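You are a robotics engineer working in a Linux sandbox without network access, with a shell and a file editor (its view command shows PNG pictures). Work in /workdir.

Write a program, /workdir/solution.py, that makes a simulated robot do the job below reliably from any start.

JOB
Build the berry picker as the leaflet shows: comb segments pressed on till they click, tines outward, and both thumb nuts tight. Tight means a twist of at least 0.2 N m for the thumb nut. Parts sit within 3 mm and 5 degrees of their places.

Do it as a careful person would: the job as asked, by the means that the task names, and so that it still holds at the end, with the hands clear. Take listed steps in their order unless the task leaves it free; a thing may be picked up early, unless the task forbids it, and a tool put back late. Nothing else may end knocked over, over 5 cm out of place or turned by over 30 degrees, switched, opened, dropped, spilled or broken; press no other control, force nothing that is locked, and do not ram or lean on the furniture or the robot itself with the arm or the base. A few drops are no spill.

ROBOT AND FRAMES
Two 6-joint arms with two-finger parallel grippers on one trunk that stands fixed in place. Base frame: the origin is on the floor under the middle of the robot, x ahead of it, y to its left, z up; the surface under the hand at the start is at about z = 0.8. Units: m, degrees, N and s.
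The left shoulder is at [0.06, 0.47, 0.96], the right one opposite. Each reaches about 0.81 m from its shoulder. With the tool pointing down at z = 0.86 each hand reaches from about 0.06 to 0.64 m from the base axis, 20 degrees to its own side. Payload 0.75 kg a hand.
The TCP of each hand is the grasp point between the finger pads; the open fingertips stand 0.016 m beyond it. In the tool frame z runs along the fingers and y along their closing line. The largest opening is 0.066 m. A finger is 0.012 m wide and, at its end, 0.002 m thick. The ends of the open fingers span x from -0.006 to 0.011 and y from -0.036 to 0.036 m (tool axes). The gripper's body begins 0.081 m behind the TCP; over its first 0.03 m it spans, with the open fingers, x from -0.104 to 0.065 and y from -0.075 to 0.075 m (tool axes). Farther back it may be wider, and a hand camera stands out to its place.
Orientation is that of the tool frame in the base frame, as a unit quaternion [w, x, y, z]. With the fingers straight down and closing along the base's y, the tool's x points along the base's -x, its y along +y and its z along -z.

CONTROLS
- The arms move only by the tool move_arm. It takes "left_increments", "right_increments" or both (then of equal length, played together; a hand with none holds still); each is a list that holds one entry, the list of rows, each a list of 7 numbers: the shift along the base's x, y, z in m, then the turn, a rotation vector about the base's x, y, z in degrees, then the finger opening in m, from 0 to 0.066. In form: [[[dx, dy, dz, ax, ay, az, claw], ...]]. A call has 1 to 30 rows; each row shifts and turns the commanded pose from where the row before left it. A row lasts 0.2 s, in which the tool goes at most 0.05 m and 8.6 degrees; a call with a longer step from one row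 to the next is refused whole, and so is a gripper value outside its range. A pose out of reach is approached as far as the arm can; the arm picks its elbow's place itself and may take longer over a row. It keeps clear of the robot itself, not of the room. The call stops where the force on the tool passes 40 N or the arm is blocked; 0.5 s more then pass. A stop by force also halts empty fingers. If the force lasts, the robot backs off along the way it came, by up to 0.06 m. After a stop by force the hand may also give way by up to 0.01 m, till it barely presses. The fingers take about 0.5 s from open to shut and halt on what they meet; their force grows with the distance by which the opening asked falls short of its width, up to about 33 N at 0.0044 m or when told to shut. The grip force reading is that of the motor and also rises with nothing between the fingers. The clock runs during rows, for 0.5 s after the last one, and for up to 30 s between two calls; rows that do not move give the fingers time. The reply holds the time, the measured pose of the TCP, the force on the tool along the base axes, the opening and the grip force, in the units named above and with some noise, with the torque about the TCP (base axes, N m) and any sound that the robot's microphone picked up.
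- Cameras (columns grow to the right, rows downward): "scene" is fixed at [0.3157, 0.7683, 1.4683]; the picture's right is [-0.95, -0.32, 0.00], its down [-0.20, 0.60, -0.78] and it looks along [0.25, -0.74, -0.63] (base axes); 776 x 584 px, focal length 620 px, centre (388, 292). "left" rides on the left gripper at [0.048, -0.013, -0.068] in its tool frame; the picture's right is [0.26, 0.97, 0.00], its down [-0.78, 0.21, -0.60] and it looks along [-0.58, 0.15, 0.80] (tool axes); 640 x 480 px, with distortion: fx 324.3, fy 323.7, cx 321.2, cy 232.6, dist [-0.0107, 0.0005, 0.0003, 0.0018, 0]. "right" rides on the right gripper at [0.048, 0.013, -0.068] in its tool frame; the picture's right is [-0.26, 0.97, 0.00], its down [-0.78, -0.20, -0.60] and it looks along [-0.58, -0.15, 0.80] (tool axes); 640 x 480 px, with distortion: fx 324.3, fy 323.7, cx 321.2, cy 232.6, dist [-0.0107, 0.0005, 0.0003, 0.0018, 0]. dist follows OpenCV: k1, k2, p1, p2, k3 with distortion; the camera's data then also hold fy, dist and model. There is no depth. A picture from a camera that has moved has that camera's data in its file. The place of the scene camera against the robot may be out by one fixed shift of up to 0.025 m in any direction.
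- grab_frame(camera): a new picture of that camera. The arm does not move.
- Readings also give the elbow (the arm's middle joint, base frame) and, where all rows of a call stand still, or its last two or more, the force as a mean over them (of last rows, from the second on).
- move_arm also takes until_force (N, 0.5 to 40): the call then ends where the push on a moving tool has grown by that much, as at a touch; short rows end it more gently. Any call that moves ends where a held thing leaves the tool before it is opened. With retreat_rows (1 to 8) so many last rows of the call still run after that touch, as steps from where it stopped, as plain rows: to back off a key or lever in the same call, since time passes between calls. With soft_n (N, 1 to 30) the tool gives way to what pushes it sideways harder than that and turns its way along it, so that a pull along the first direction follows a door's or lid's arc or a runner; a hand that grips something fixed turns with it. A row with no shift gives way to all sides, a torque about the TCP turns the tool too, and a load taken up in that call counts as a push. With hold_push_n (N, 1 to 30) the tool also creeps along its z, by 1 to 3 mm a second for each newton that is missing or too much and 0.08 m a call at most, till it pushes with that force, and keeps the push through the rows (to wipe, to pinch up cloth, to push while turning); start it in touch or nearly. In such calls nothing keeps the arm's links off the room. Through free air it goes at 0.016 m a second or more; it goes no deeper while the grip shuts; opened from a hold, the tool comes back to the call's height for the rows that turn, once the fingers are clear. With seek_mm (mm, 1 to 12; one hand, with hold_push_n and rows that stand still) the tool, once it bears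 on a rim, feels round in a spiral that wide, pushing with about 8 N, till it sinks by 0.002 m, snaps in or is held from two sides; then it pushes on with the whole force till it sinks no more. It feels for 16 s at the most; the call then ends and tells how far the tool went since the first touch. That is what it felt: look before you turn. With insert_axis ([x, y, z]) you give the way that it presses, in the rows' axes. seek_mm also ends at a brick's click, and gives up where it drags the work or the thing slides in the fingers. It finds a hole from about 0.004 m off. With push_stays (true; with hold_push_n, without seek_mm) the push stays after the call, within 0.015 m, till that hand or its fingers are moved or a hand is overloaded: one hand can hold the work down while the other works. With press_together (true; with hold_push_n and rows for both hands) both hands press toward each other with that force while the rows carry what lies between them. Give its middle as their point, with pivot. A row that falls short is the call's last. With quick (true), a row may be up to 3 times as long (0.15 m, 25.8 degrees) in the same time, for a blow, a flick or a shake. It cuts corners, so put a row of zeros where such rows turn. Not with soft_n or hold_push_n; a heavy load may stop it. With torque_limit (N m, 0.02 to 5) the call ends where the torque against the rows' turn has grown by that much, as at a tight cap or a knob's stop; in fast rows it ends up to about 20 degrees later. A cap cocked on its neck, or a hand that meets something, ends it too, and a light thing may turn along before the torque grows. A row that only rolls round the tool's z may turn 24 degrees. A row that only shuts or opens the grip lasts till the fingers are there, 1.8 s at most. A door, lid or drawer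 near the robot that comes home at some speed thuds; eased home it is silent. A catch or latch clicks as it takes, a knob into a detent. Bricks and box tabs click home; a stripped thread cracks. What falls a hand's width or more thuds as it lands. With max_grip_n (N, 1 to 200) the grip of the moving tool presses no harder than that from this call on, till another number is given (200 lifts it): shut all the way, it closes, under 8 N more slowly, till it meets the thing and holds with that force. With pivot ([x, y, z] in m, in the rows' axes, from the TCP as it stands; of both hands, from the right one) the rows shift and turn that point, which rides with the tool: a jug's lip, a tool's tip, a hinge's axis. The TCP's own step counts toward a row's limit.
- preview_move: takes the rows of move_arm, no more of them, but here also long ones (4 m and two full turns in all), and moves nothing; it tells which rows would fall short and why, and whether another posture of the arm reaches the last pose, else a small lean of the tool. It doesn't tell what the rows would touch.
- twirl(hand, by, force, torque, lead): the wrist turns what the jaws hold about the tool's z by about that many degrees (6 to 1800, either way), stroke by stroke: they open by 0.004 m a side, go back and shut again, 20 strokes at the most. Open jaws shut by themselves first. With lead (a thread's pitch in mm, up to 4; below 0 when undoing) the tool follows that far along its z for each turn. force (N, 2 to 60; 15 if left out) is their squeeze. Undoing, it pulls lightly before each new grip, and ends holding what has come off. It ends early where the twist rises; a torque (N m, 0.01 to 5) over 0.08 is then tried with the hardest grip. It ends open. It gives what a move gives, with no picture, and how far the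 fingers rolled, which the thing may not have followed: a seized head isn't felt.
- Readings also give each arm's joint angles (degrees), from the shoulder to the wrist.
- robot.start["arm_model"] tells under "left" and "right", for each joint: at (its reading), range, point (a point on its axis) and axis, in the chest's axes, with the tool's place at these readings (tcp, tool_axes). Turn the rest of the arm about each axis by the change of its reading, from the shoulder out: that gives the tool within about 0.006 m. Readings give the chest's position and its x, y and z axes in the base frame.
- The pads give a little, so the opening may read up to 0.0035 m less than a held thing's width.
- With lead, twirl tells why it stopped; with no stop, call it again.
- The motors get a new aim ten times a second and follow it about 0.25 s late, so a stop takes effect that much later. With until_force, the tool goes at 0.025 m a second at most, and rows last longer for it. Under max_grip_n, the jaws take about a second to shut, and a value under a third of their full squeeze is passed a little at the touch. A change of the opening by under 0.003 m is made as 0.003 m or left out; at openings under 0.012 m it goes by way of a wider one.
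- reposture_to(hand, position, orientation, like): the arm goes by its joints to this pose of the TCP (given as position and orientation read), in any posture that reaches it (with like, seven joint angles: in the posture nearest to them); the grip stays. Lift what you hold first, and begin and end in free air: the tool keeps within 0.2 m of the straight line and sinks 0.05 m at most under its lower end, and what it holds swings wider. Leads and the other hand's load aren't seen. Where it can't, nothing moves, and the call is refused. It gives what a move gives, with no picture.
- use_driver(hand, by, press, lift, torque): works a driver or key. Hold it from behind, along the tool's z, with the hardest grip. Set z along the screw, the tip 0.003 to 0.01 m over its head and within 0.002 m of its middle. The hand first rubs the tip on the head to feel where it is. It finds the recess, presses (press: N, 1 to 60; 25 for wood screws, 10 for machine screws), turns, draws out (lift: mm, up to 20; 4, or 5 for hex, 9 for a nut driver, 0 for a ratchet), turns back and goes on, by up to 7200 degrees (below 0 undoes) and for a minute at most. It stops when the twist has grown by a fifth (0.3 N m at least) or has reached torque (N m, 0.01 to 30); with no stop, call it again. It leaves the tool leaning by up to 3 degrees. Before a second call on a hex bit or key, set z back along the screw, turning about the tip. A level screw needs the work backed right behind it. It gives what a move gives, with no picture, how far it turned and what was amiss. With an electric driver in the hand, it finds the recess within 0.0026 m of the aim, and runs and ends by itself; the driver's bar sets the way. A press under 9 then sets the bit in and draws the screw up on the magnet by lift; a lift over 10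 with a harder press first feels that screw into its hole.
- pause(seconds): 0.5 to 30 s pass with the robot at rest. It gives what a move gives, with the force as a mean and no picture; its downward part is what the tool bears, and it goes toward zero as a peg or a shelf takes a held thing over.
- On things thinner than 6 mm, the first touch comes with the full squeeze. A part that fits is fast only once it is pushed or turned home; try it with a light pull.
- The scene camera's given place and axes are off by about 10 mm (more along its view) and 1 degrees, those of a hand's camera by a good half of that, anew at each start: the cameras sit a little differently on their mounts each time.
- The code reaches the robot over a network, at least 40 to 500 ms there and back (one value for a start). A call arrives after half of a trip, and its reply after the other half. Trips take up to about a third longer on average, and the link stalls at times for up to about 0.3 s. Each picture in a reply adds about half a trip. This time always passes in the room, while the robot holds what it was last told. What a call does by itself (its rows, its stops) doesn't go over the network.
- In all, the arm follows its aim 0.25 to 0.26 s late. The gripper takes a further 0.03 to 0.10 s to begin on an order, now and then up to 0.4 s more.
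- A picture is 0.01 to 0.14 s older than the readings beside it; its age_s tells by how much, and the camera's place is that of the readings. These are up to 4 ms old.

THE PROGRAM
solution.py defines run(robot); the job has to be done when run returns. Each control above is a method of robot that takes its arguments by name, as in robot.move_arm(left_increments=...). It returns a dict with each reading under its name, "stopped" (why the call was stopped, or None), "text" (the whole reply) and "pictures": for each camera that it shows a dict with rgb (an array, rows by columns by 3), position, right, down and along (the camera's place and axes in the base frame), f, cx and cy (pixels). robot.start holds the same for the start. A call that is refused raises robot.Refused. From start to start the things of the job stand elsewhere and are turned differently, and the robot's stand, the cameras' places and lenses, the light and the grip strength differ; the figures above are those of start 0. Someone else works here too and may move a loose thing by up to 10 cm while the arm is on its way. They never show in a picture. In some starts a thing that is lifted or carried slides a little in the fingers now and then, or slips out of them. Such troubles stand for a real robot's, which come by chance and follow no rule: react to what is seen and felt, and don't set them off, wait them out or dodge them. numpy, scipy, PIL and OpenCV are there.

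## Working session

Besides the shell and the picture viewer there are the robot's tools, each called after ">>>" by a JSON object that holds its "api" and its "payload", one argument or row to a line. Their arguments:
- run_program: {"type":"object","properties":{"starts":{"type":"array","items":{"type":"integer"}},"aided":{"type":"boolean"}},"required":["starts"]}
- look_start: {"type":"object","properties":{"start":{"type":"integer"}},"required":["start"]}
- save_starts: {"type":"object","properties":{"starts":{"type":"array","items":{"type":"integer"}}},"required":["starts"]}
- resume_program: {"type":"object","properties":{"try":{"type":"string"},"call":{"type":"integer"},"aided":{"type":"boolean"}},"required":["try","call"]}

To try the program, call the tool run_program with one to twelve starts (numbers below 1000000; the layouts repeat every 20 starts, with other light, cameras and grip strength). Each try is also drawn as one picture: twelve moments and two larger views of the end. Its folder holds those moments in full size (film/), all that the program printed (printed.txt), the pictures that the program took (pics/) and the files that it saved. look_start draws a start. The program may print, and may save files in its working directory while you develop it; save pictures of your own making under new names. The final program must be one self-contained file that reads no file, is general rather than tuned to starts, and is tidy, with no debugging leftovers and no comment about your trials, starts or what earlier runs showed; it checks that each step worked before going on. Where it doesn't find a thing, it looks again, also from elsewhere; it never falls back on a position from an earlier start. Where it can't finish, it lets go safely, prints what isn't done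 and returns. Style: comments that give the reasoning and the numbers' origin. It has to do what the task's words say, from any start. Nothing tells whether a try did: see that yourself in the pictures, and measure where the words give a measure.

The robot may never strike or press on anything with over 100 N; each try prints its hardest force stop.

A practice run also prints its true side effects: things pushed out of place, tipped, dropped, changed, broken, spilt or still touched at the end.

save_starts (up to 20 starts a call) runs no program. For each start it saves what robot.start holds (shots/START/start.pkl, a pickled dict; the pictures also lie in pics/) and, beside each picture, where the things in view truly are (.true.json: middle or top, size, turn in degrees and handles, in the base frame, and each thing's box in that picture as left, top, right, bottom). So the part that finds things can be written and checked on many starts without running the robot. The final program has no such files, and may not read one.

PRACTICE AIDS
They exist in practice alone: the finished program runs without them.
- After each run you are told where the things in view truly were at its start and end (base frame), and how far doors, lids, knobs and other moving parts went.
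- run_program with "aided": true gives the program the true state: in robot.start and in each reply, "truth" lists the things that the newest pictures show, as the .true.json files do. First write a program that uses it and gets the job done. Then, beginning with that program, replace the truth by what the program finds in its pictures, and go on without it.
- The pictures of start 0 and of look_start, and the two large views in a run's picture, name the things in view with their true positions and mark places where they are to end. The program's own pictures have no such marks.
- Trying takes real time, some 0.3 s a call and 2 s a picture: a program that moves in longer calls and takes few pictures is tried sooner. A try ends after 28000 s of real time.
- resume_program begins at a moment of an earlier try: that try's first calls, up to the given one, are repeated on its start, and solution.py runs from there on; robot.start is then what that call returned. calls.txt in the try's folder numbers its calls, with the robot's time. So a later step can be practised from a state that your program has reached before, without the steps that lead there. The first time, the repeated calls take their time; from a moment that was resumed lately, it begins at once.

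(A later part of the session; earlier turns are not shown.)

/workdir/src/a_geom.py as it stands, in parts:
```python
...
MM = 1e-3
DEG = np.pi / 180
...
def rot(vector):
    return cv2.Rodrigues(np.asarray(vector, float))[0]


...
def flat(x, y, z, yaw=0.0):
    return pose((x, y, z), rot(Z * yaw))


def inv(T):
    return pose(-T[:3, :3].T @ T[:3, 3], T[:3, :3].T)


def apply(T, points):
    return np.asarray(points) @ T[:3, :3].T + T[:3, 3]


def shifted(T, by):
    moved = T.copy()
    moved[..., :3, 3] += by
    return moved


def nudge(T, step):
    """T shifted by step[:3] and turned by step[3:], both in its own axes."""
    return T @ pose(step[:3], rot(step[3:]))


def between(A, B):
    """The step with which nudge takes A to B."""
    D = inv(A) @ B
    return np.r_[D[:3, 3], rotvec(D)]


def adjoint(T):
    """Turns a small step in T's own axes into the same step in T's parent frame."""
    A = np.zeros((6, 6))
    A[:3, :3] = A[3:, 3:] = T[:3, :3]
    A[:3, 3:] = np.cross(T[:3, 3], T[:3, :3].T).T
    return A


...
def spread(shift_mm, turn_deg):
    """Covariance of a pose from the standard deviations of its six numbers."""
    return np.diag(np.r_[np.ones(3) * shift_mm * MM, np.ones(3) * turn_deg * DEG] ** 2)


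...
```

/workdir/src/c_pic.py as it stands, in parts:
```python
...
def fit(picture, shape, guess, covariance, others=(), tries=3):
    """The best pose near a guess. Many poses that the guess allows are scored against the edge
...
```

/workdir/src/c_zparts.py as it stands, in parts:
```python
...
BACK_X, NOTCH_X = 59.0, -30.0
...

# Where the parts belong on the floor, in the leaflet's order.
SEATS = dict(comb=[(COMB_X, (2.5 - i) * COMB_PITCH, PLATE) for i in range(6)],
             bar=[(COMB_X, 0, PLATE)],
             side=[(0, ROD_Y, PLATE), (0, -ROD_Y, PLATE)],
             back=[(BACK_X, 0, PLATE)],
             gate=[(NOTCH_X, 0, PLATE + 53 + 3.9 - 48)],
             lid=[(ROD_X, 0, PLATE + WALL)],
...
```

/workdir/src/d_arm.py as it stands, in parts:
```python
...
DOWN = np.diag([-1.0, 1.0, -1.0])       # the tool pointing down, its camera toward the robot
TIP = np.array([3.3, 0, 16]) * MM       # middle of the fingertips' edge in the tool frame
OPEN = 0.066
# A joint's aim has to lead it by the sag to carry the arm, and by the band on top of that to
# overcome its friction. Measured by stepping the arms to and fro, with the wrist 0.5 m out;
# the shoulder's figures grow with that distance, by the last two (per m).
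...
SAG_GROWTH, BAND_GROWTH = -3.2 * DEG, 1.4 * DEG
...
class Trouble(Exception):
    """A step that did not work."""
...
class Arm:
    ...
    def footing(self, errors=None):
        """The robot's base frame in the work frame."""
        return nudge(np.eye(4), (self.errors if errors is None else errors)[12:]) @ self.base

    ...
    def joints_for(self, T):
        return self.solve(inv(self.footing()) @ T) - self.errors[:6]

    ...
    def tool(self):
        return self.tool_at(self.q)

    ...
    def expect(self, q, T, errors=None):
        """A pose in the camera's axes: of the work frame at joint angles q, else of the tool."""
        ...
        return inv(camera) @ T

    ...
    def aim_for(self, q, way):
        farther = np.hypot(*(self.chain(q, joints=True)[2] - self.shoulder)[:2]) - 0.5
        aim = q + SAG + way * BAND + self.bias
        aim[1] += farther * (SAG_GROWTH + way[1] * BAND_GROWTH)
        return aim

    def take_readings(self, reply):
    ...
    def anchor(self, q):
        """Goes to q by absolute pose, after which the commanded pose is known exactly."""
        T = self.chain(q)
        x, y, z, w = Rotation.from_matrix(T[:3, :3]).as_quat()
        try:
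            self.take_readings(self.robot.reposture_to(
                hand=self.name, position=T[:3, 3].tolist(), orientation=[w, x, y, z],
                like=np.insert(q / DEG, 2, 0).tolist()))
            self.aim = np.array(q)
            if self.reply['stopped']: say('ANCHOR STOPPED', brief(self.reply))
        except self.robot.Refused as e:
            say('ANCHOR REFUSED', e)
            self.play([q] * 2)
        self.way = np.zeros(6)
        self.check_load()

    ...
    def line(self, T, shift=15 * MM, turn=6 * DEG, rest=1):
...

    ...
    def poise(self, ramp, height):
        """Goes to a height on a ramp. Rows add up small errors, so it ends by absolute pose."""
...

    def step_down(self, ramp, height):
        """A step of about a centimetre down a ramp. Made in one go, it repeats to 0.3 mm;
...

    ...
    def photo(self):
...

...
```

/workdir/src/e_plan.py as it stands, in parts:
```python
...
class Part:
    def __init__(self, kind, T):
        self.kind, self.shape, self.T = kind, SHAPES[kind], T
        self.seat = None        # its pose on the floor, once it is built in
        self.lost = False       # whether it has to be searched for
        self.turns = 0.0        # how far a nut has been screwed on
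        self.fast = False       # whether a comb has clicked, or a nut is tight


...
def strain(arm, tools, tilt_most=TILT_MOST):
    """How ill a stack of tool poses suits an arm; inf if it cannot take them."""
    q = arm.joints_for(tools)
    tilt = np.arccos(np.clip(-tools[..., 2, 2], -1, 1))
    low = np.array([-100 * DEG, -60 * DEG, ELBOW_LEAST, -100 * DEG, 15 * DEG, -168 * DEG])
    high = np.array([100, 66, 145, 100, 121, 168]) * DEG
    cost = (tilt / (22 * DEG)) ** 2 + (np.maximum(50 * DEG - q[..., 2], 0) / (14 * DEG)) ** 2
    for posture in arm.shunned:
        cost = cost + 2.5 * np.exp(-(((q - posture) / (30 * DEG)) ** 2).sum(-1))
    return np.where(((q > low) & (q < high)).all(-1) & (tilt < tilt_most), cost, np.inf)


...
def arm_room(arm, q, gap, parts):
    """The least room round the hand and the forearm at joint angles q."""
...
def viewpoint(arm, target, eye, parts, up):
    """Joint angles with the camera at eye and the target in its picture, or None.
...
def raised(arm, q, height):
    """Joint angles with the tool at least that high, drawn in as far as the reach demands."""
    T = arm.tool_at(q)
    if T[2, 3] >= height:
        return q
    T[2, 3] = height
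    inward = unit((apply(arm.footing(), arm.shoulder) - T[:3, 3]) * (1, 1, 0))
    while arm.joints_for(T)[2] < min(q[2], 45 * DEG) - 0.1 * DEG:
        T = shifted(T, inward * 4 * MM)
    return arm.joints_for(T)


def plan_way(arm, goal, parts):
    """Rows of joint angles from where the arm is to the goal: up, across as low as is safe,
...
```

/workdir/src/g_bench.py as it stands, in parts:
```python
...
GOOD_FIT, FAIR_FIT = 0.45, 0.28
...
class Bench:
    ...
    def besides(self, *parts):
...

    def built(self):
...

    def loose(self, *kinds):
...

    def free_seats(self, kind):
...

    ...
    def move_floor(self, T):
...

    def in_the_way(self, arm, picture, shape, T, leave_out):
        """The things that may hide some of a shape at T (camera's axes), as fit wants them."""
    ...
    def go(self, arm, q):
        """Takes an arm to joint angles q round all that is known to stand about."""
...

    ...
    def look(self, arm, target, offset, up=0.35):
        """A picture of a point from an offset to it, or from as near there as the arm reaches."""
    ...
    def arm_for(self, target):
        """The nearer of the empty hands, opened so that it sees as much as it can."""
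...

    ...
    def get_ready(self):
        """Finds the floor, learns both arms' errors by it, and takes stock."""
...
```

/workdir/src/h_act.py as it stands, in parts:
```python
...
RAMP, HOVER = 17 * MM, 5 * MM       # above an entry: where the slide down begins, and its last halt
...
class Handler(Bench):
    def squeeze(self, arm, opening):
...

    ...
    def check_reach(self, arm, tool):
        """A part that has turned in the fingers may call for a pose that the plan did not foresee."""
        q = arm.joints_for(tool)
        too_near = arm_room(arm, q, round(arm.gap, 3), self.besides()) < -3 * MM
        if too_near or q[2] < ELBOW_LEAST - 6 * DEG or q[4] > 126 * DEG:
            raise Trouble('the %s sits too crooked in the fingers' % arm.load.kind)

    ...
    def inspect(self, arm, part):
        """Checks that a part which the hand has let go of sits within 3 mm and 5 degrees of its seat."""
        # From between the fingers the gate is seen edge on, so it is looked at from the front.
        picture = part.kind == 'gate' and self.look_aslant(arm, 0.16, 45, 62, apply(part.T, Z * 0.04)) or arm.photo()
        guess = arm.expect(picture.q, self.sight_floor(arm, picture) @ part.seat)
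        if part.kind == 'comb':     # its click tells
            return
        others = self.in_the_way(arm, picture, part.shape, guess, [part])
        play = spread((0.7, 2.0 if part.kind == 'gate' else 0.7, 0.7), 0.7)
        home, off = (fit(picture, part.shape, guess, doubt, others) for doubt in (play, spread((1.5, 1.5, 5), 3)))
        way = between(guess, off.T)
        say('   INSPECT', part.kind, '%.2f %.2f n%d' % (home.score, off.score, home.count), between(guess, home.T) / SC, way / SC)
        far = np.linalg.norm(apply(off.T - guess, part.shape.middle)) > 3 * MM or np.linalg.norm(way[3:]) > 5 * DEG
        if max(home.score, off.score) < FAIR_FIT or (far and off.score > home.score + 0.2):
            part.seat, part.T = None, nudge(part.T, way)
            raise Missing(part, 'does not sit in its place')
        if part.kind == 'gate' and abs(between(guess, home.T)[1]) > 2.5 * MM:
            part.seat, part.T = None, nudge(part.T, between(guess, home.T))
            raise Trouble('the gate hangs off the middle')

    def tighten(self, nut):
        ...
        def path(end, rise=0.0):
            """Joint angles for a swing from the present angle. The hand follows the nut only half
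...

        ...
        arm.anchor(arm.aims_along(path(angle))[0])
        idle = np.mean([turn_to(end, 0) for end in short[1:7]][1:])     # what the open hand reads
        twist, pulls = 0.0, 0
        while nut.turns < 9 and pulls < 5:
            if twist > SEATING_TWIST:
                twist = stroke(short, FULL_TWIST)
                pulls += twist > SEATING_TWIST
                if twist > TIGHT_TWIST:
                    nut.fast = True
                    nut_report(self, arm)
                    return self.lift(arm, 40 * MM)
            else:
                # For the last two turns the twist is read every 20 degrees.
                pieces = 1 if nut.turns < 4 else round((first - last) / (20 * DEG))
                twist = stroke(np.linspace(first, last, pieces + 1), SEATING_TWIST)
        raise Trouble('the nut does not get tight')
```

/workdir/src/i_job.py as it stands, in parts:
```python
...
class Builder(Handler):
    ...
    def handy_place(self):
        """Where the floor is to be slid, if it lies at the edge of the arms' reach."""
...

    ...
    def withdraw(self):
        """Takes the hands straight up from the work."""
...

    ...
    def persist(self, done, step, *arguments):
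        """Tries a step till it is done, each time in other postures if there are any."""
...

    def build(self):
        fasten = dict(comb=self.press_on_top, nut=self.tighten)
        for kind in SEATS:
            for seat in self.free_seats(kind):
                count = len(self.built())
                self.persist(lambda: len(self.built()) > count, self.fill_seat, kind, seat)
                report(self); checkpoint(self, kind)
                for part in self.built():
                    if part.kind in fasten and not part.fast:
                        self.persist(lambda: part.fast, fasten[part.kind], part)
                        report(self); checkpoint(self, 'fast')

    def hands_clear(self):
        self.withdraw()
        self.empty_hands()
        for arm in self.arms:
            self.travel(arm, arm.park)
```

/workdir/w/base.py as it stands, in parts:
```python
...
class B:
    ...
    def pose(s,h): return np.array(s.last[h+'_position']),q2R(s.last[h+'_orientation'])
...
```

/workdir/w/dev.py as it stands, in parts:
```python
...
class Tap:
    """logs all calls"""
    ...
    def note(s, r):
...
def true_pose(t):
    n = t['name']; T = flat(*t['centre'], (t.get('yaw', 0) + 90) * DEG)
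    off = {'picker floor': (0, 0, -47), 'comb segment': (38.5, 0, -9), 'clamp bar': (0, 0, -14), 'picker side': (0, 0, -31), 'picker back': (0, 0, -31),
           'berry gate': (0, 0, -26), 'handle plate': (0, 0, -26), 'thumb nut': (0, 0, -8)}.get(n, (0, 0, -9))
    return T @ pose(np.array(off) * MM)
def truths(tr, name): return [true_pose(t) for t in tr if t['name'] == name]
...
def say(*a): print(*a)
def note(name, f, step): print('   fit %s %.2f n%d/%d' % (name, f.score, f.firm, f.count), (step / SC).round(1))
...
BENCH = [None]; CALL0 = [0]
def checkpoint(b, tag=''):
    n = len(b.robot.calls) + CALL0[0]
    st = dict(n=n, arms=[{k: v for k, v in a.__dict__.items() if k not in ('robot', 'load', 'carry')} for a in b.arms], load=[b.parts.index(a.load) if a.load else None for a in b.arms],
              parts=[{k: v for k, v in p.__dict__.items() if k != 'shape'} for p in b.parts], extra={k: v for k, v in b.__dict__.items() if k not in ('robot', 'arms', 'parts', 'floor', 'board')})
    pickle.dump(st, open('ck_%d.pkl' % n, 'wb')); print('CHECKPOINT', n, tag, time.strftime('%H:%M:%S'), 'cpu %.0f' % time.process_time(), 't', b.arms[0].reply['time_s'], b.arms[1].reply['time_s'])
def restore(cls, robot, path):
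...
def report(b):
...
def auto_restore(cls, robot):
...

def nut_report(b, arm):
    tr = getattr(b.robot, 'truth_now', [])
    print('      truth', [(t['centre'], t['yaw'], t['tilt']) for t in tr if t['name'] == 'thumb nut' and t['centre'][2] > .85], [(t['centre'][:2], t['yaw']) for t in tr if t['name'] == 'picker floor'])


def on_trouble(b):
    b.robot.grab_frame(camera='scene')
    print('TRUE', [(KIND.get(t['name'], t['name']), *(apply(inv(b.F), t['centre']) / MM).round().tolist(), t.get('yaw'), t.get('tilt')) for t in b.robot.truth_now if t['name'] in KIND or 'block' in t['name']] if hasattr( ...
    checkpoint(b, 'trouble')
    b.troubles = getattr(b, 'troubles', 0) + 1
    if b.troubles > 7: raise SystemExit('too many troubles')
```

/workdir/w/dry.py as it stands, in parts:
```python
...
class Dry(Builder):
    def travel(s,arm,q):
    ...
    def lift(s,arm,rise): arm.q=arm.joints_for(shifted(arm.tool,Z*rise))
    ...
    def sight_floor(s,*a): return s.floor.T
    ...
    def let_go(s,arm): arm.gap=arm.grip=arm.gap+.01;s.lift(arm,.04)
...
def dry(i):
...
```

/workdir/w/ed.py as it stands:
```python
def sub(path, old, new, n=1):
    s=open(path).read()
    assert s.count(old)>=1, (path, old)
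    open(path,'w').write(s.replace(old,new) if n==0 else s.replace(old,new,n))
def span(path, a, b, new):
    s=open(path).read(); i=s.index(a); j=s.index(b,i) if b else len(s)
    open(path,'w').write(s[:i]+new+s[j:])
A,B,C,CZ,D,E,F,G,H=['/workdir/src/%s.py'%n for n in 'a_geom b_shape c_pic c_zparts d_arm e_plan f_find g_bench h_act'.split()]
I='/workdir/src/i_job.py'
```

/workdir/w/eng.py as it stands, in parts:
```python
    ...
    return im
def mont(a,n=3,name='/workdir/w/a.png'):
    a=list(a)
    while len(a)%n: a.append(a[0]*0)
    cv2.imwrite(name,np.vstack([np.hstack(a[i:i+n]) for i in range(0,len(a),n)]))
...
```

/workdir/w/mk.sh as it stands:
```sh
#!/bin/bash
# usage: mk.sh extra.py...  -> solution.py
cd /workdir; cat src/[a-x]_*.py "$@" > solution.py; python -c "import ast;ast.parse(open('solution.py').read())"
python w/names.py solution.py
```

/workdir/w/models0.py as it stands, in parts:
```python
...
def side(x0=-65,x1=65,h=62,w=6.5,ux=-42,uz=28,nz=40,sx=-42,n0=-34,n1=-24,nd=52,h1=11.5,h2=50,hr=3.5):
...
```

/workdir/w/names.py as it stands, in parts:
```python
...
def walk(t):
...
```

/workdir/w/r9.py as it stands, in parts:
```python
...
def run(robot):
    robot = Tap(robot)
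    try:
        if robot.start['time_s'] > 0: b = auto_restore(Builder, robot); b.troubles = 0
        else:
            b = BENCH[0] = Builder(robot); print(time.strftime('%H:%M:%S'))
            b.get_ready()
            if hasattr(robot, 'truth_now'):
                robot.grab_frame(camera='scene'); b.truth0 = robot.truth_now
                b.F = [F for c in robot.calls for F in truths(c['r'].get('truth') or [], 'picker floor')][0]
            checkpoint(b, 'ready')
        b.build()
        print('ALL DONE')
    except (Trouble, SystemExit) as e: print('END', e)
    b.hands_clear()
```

```bash
cd /workdir && cp -r src src_ctx10 && cat > /tmp/e1.py <<'E'
import sys; sys.path.insert(0,'/workdir/w')
from ed import *
# wrist limit
sub(D, "OPEN = 0.066\n", "OPEN = 0.066\nPITCH_MOST = 124 * DEG                  # the wrist's range ends at 126 degrees\n")
sub(D, "        aim[1] += farther * (SAG_GROWTH + way[1] * BAND_GROWTH)\n", "        aim[1] += farther * (SAG_GROWTH + way[1] * BAND_GROWTH)\n        aim[4] = min(aim[4], PITCH_MOST)\n")
sub(E, """        T = shifted(T, inward * 4 * MM)
    return arm.joints_for(T)
""", """        T = shifted(T, inward * 4 * MM)
    q = arm.joints_for(T)
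    q[4] = min(q[4], PITCH_MOST - 2 * DEG)
    return q
""")
sub(E, "drawn in as far as the reach demands", "drawn in and tilted as far as the reach demands")
sub(H, "q[4] > 126 * DEG", "q[4] > PITCH_MOST")
sub(E, """    for posture in arm.shunned:
""", """    cost = cost + (np.maximum(q[..., 2] - 130 * DEG, 0) / (4 * DEG)) ** 2     # folded, the hand nears the trunk
    for posture in arm.shunned:
""")
# the gate's centring
s = open(H).read().rstrip('\n') + '''

    def gate_offset(self, gate):
        """How far the gate hangs off the middle, as seen from the front, under the handle plate."""
        target = apply(gate.T, Z * 30 * MM)
        arm, axle = self.arm_for(target), adjoint(pose(Z * 48 * MM))
        picture = self.look(arm, target, self.floor.T[:3, :3] @ (-0.13, 0, 0.1) + self.chance.uniform(-0.01, 0.01, 3))
        if not picture:
            raise Trouble('no hand can look at the gate')
        guess = arm.expect(picture.q, self.sight_floor(arm, picture) @ gate.seat)
        found = fit(picture, gate.shape, guess, axle @ spread((0.7, 2, 0.3), (0.2, 2, 0.4)) @ axle.T,
                    self.in_the_way(arm, picture, gate.shape, guess, [gate]))
        note('GATE', found, between(guess, found.T))
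        report(self)
        if found.score < FAIR_FIT:
            raise Trouble('the gate is not to be made out')
        return between(guess, found.T)[1]

    def centre_gate(self, gate):
        """The gate has 3 mm of play either way along its axle, and may creep while the nuts are turned.
        Its axle then stands out of one side. Pushed back flush with that side, it is 1 mm off."""
        for _ in range(3):
            offset = self.gate_offset(gate)
            gate.fast = abs(offset) < 1.8 * MM
            if gate.fast:
                return
            # The tips' edge covers both the axle's end and the wall beside it; the lean clears the plate.
            out = Y * np.sign(offset)
            spot = np.array([NOTCH_X + 3.5, 0, 65]) * MM + out * 69.6 * MM
            turns = [rot(-X * out[1] * 30 * DEG) @ rot(Z * yaw) @ DOWN for yaw in (0, np.pi)]
            arm, flush = min(itertools.product(self.arms, [pose(spot - turn @ TIP, turn) for turn in turns]),
                             key=lambda offer: strain(offer[0], self.floor.T @ offer[1]))
            beside, arm.grip = shifted(flush, out * 10 * MM), 0.02
            self.go(arm, arm.joints_for(self.floor.T @ shifted(beside, Z * 50 * MM)))
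            floor = self.sight_floor(arm, arm.photo())
            self.squeeze(arm, 0.0)
            ramp = arm.ramp(floor @ beside, TIP)
            arm.poise(ramp, RAMP)
            arm.step_down(ramp, 0)
            say('   BESIDE', arm.name, strain(arm, floor @ flush), apply(inv(floor) @ arm.tool, TIP) / MM)
            arm.line(floor @ shifted(flush, -out * 3 * MM), shift=3 * MM, rest=2)
            say('   FLUSH', apply(inv(floor) @ arm.tool, TIP) / MM, arm.reply[arm.name + '_wrist_force'])
            arm.line(floor @ beside, shift=5 * MM)
            self.lift(arm, 50 * MM)
        raise Trouble('the gate hangs off the middle')
'''
open(H,'w').write(s)
sub(E, "whether a comb has clicked, or a nut is tight", "whether a comb has clicked, a nut is tight, or the gate hangs true")
span(I, "    def build(self):", None, '''    def build(self):
        fasten = dict(comb=self.press_on_top, nut=self.tighten)
        for kind in SEATS:
            for seat in self.free_seats(kind):
                count = len(self.built())
                self.persist(lambda: len(self.built()) > count, self.fill_seat, kind, seat)
                print('In its place:', NAMES[kind])
                report(self); checkpoint(self, kind)
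                for part in self.built():
                    if part.kind in fasten and not part.fast:
                        self.persist(lambda: part.fast, fasten[part.kind], part)
                        report(self); checkpoint(self, 'fast')
        gate = next(p for p in self.built() if p.kind == 'gate')
        self.persist(lambda: gate.fast, self.centre_gate, gate)

    def undone(self):
        doubts = dict(comb='has not clicked', nut='is not tight', gate='may hang off the middle')
        return (['%d x %s not built in' % (len(self.free_seats(kind)), NAMES[kind]) for kind in SEATS if self.free_seats(kind)]
                + ['a %s %s' % (NAMES[p.kind], doubts[p.kind]) for p in self.built() if p.kind in doubts and not p.fast])

    def lower_and_release(self, arm):
        """The last resort: down till something bears the held part, so that it does not fall."""
        for _ in range(30):
            height = arm.tool[2, 3]
            arm.line(shifted(arm.tool, -Z * 12 * MM), shift=4 * MM, rest=2)
            if height - arm.tool[2, 3] < 3 * MM:
                break
        arm.load.T, arm.load = arm.tool @ arm.hold, None
        self.let_go(arm)

    def hands_clear(self):
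        """Puts down what is still held, and takes both hands away from the work."""
        for attempt in range(4):
            try:
                self.withdraw()
                for arm in self.arms:
                    if arm.load:
                        (self.set_aside if attempt < 2 else self.lower_and_release)(arm)
                for arm in self.arms:
                    self.travel(arm, arm.park)
                return
            except Trouble as trouble:
                print('While clearing the hands:', trouble)
''')
sub(CZ, "# Where the parts belong on the floor", """NAMES = dict(comb='comb segment', bar='clamp bar', side='side', back='back', gate='gate', lid='handle plate',
             nut='thumb nut')
# Where the parts belong on the floor""")
sub(H, """                    nut.fast = True
""", """                    nut.fast = True
                    print('The thumb nut is tight, at about %.2f N m.' % twist)
""")
E
python /tmp/e1.py && cat > src/z_run.py <<'E'


def run(robot):
    builder = Builder(robot)
    try:
        builder.get_ready()
        builder.build()
    except Exception as error:      # whatever it is, the hands have to let go safely
        print('Giving up:', error)
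    builder.hands_clear()
    undone = builder.undone()
    print('Not done: ' + '; '.join(undone) if undone else 'The berry picker is built.')
E
cat > src/y_head.txt <<'E'
"""Builds the berry picker in the leaflet's order: six comb segments, the clamp bar, both sides,
the back, the gate, the handle plate (called lid here) and two thumb nuts.

The holes leave a millimetre or less of play, while the arms are read wrong by several. So all is
measured with the hands' own cameras, by fitting models of the parts' edges to their pictures:
first the floor from all round, which tells each arm's errors, then the loose parts, and before
each fitting the held part together with the floor, so that the remaining errors drop out.
Each step is checked by sight, by sound or by twist, and is tried again if it has not worked.
"""
E
cat > w/final.py <<'E'
import ast, glob, re
src = open('/workdir/src/y_head.txt').read() + '\n\n\n'.join(open(f).read().strip('\n') for f in sorted(glob.glob('/workdir/src/[a-z]_*.py'))) + '\n'
DEV = {'say', 'note', 'report', 'checkpoint', 'nut_report', 'on_trouble'}
def dev(s): return isinstance(s, ast.Expr) and isinstance(s.value, ast.Call) and getattr(s.value.func, 'id', None) in DEV
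drop = set()
for n in ast.walk(ast.parse(src)):
    if dev(n): drop |= set(range(n.lineno, n.end_lineno + 1))
L = src.split('\n')
for i in drop: assert re.match(r'\s*((if .*|else): )?(%s)\(' % '|'.join(DEV), L[i - 1]), L[i - 1]
out = '\n'.join(l for i, l in enumerate(L, 1) if i not in drop).replace('Refused as e:', 'Refused:')
out = re.sub(r'\n{4,}', '\n\n\n', out)
ast.parse(out)
open(__import__('sys').argv[1], 'w').write(out)
print(len(out.split('\n')), 'lines; too long:', [i for i, l in enumerate(out.split('\n'), 1) if len(l) > 120])
E
python w/final.py /tmp/final.py && python w/names.py /tmp/final.py x; python -m pyflakes /tmp/final.py 2>&1 | head; cat w/dry.py; ls runs/032_start98/ck_*
```

```text
2558 lines; too long: [1273, 1439, 1444, 1694, 1759, 1805, 1822, 1902, 2014, 2015, 2520, 2521]
unused most done
unused offsets fit
unused padded fit
unused gap finger_pieces
unused here slopes
unused point jacobian
unused here jacobian
unused force bear_along
unused point bear_along
unused shape room
unused T room
unused forearm arm_room
unused arm strains
unused holds strains
unused quarters __init__
unused arm strains
unused arm best
unused grasp best
unused T way_in
unused rider way_in
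unused points plan_touch
unused T plan_strokes
unused square viewpoint
unused tool room_at
unused ways climb
unused parts besides
unused kinds loose
unused back in_the_way
unused may_hide in_the_way
unused down sight_load
unused doubt confirm
unused worth confirm
unused fallen discover
unused merit discover
unused examined search
unused at look_closely
unused T look_around
unused height path
unused spot centre_gate
unused way blockers
unused group plan_step
unused doubts undone
unused globals {'run'}
python3.13: No module named pyflakes
# plan-only dry run over layouts
from eng import *
import eng,sys,time,pickle
class R:
    pass
class Dry(Builder):
    def travel(s,arm,q):
        if plan_way(arm,q,s.besides()) is None: s.log.append('NOWAY')
        arm.q=q
    def take_hold(s,part,c):
        arm=c.arm;tool=c.start@c.grasp.T;arm.grip=arm.gap=OPEN
        s.go(arm,raised(arm,arm.joints_for(tool),tool[2,3]+.055))
        arm.load=part;arm.carry=c;arm.hold=inv(c.grasp.T);arm.gap=c.grasp.width;arm.grip=0;arm.q=arm.joints_for(tool)
        s.log.append('%s%s%.0f'%(part.kind[:3:2],arm.name[0].upper(),c.cost));s.lifts+=1
    def lift(s,arm,rise): arm.q=arm.joints_for(shifted(arm.tool,Z*rise))
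    def touch(s,arm,tool,corner): arm.q=arm.joints_for(tool);arm.gap=arm.grip=0;s.t0=tool;s.log.append('DRAW')
    def find_again(s,p):
        a=min(s.arms,key=lambda a:a.tool[2,3]);p.T=shifted(p.T,(a.tool[:3,3]-s.t0[:3,3])*(1,1,0))
    def sight_load(s,*a): return True
    def sight_floor(s,*a): return s.floor.T
    def inspect(s,*a): pass
    def let_go(s,arm): arm.gap=arm.grip=arm.gap+.01;s.lift(arm,.04)
    def drag(s,arm,way):
        T=shifted(arm.tool,way);s.log.append('[drag %.0f%s]'%(np.linalg.norm(way)/MM,'' if min(arm_room(arm,q,.02,[p for p in s.besides() if p.seat is None and p.kind not in('floor','gate')]) for q in arm.joints_for(glide(arm.tool,T)))>.004 else ' HIT'));arm.q=arm.joints_for(T);return pose(way)
    def put_down(s,arm,T,anyhow=False):
        s.check_reach(arm,T@inv(arm.hold));s.go(arm,arm.joints_for(shifted(T@inv(arm.hold),Z*.03)));arm.load.T=T;arm.load=None;s.log[-1]+='>'
    def build_in(s,arm,place):
        p=arm.load;seat=arm.carry.seat;F=s.floor.T;s.check_reach(arm,F@seat@inv(arm.hold))
        s.go(arm,arm.joints_for(way_in(p.kind,F@place)[0]@inv(place)@seat@inv(arm.hold)))
        arm.q=arm.joints_for(F@seat@inv(arm.hold))
eng.say=lambda *a:None
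Arm.photo=Arm.relax=lambda s:None
Arm.push=lambda *a:None
def _b(s,p,*a): s.q=p[-1]
Arm.bear_along=_b
def dry(i):
    r=R();r.start=pickle.load(open(f'/workdir/shots/{i}/start.pkl','rb'));b=Dry(r);F=true_layout(b,i);b.log=[];b.lifts=0
    for a in b.arms: a.base=inv(F);a.q=a.park
    return b
if __name__=='__main__':
  for i in map(int,sys.argv[1].split(',')):
    b=dry(i);t0=time.time()
    for kind in SEATS:
        for seat in b.free_seats(kind):
            try: b.fill_seat(kind,seat)
            except Trouble as e:
                b.log.append('!!%s!!'%e)
                for a in b.arms: a.load=None
    for n in b.built():
        if n.kind=='nut':
            p=plan_strokes(b.arms,b.floor.T@pose(np.r_[n.seat[:2,3],.0815]),b.besides(n));b.log.append('%s%d/%.0f'%(p[0].name[0],p[1].lean,(p[2]-p[3])/DEG) if p else 'NOTURN')
    print(i,b.lifts,' '.join(b.log),round(time.time()-t0),flush=True)
runs/032_start98/ck_105.pkl
runs/032_start98/ck_130.pkl
runs/032_start98/ck_156.pkl
runs/032_start98/ck_180.pkl
runs/032_start98/ck_223.pkl
runs/032_start98/ck_249.pkl
runs/032_start98/ck_283.pkl
runs/032_start98/ck_336.pkl
runs/032_start98/ck_368.pkl
runs/032_start98/ck_397.pkl
runs/032_start98/ck_41.pkl
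runs/032_start98/ck_434.pkl
runs/032_start98/ck_45.pkl
runs/032_start98/ck_458.pkl
runs/032_start98/ck_636.pkl
runs/032_start98/ck_661.pkl
runs/032_start98/ck_79.pkl
runs/032_start98/ck_800.pkl
```

```bash
cd /workdir && cat > /tmp/e2.py <<'E'
import sys; sys.path.insert(0,'/workdir/w')
from ed import *
sub(H, """        if part.kind == 'gate' and abs(between(guess, home.T)[1]) > 2.5 * MM:
            part.seat, part.T = None, nudge(part.T, between(guess, home.T))
            raise Trouble('the gate hangs off the middle')
""", "")
E
python /tmp/e2.py; cat > w/r14.py <<'E'


class Shover(Builder):
    shove = 0
    def press_home(s, arm, seat, seated):
        ok = Builder.press_home(s, arm, seat, seated)
        if ok and arm.load.kind == 'gate' and s.shove:
            print('SHOVE', s.shove); arm.line(shifted(arm.tool, Y * s.shove * MM), shift=2 * MM, rest=2)
        return ok

@quiet
def run(robot):
    robot = Tap(robot); n = int(os.getcwd().split('start')[-1])
    try:
        if robot.start['time_s'] > 0: b = auto_restore(Shover, robot); b.troubles = 0
        else:
            b = BENCH[0] = Shover(robot); print(time.strftime('%H:%M:%S')); b.shove = (4, -3.5, 0)[n % 3]
            b.get_ready()
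            robot.grab_frame(camera='scene'); b.truth0 = robot.truth_now
            b.F = [F for c in robot.calls for F in truths(c['r'].get('truth') or [], 'picker floor')][0]
            checkpoint(b, 'ready')
        b.build()
        print('ALL DONE')
    except (Trouble, SystemExit) as e: print('END', e)
    b.hands_clear(); print(b.undone())
    robot.grab_frame(camera='scene'); report(b)
E
w/mk.sh w/dev.py w/r14.py; cat w/eng.py | head -20; cat > w/t60.py <<'E'
from dry import *
for i in (0,1,2,5,6,7,12,14,15):
    b=dry(i); b.move_floor(b.handy_place()@flat(0,0,0,np.random.uniform(-8,8)*DEG))
    for k in SEATS:
        for p,s in zip(b.loose(k),b.free_seats(k)): p.seat=s;p.T=b.floor.T@s
    g=[p for p in b.built() if p.kind=='gate'][0]; target=apply(g.T,Z*.03); arm=b.arm_for(target)
    q=viewpoint(arm,target,target+b.floor.T[:3,:3]@(-.13,0,.1),b.besides(),.35)
    o=[i,apply(inv(arm.footing()),b.floor.T[:3,3]).round(2).tolist(),arm.name,None if q is None else (q/DEG).round().tolist()]
    for sg in (1,-1):
        out=Y*sg; spot = np.array([NOTCH_X + 3.5, 0, 65]) * MM + out * 69.6 * MM
        turns = [rot(-X * out[1] * 30 * DEG) @ rot(Z * yaw) @ DOWN for yaw in (0, np.pi)]
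        arm, flush = min(itertools.product(b.arms, [pose(spot - turn @ TIP, turn) for turn in turns]),key=lambda offer: strain(offer[0], b.floor.T @ offer[1]))
        T=b.floor.T@flush; arm.grip=.02
        o+=[arm.name,round(float(strain(arm,T)),1),round(arm_room(arm,arm.joints_for(T),0.0,b.besides())/MM,1),round(min(arm_room(arm,arm.joints_for(shifted(T,out*.01+Z*h)),0.0,b.besides()) for h in (0,.01,.02,.03))/MM,1),round(arm_room(arm,arm.joints_for(shifted(T,out*.01+Z*.05)),0.02,b.besides())/MM,1), plan_way(arm,arm.joints_for(shifted(T,out*.01+Z*.05)),b.besides()) is not None]
    print(*o)
E
cd w && python t60.py
```

```text
import glob,os,pickle
for f in sorted(glob.glob('/workdir/src/[a-x]_*.py')): exec(compile(open(f).read(),f,'exec'))
np.set_printoptions(precision=2,suppress=True,linewidth=200)
def draw(pic,items,scale=2,crop=None,img=None):
    im=cv2.resize(pic.rgb[:,:,::-1].astype(np.uint8),None,fx=scale,fy=scale,interpolation=cv2.INTER_CUBIC)
    allp=[]
    for k,(sh,T) in enumerate(items):
        keep,pts,px,n,rim=visible_edges(pic,sh,T,[x for j,x in enumerate(items) if j!=k])
        allp.append(px)
        for p,nn,r in zip(px,n,rim):
            q=(p+0.5)*scale-0.5;t=nn[::-1]*(1,-1)*2
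            cv2.line(im,tuple(((q-t)*16).astype(int)),tuple(((q+t)*16).astype(int)),(255,255,0) if r else (255,0,255),1,cv2.LINE_AA,4)
    if crop is not None:
        allp=np.vstack(allp[:1]); c=(allp.min(0)+allp.max(0))/2*scale if len(allp) else np.array([320,240])*scale
        x=int(np.clip(c[0]-crop[0]/2,0,im.shape[1]-crop[0]));y=int(np.clip(c[1]-crop[1]/2,0,im.shape[0]-crop[1]))
        im=im[y:y+crop[1],x:x+crop[0]]
    return im
def mont(a,n=3,name='/workdir/w/a.png'):
    a=list(a)
    while len(a)%n: a.append(a[0]*0)
0 [0.44, -0.01, 0.82] right [69.0, 35.0, 68.0, -36.0, 71.0, 73.0] left 1.9 0.2 8.4 20.0 True right 1.9 0.2 8.4 20.0 True
1 [0.43, -0.07, 0.82] right [67.0, 22.0, 91.0, -39.0, 59.0, 64.0] left 1.9 0.2 8.4 20.0 True right 1.9 0.2 8.4 20.0 True
2 [0.42, -0.04, 0.82] right [67.0, 22.0, 91.0, -38.0, 56.0, 68.0] left 1.9 0.2 8.4 20.0 True right 1.9 0.2 8.4 20.0 True
5 [0.44, -0.06, 0.82] right [67.0, 27.0, 83.0, -38.0, 65.0, 67.0] left 1.9 0.2 8.4 20.0 True right 1.9 0.2 8.4 20.0 True
6 [0.41, 0.02, 0.82] left [72.0, 32.0, 73.0, -37.0, 71.0, 70.0] left 1.9 0.2 8.4 20.0 True right 1.9 0.2 8.4 20.0 True
7 [0.42, 0.0, 0.82] left [69.0, 28.0, 80.0, -37.0, 60.0, 59.0] left 1.9 0.2 8.4 20.0 True right 1.9 0.2 8.4 20.0 True
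12 [0.44, -0.04, 0.82] right [68.0, 30.0, 77.0, -37.0, 67.0, 74.0] left 1.9 0.2 8.4 20.0 True right 1.9 0.2 8.4 20.0 True
14 [0.42, -0.08, 0.82] right [67.0, 19.0, 95.0, -39.0, 58.0, 70.0] left 1.9 0.2 8.4 20.0 True right 1.9 0.2 8.4 20.0 True
15 [0.42, 0.0, 0.82] left [71.0, 36.0, 67.0, -36.0, 72.0, 73.0] left 1.9 0.2 8.4 20.0 True right 1.9 0.2 8.4 20.0 True
```

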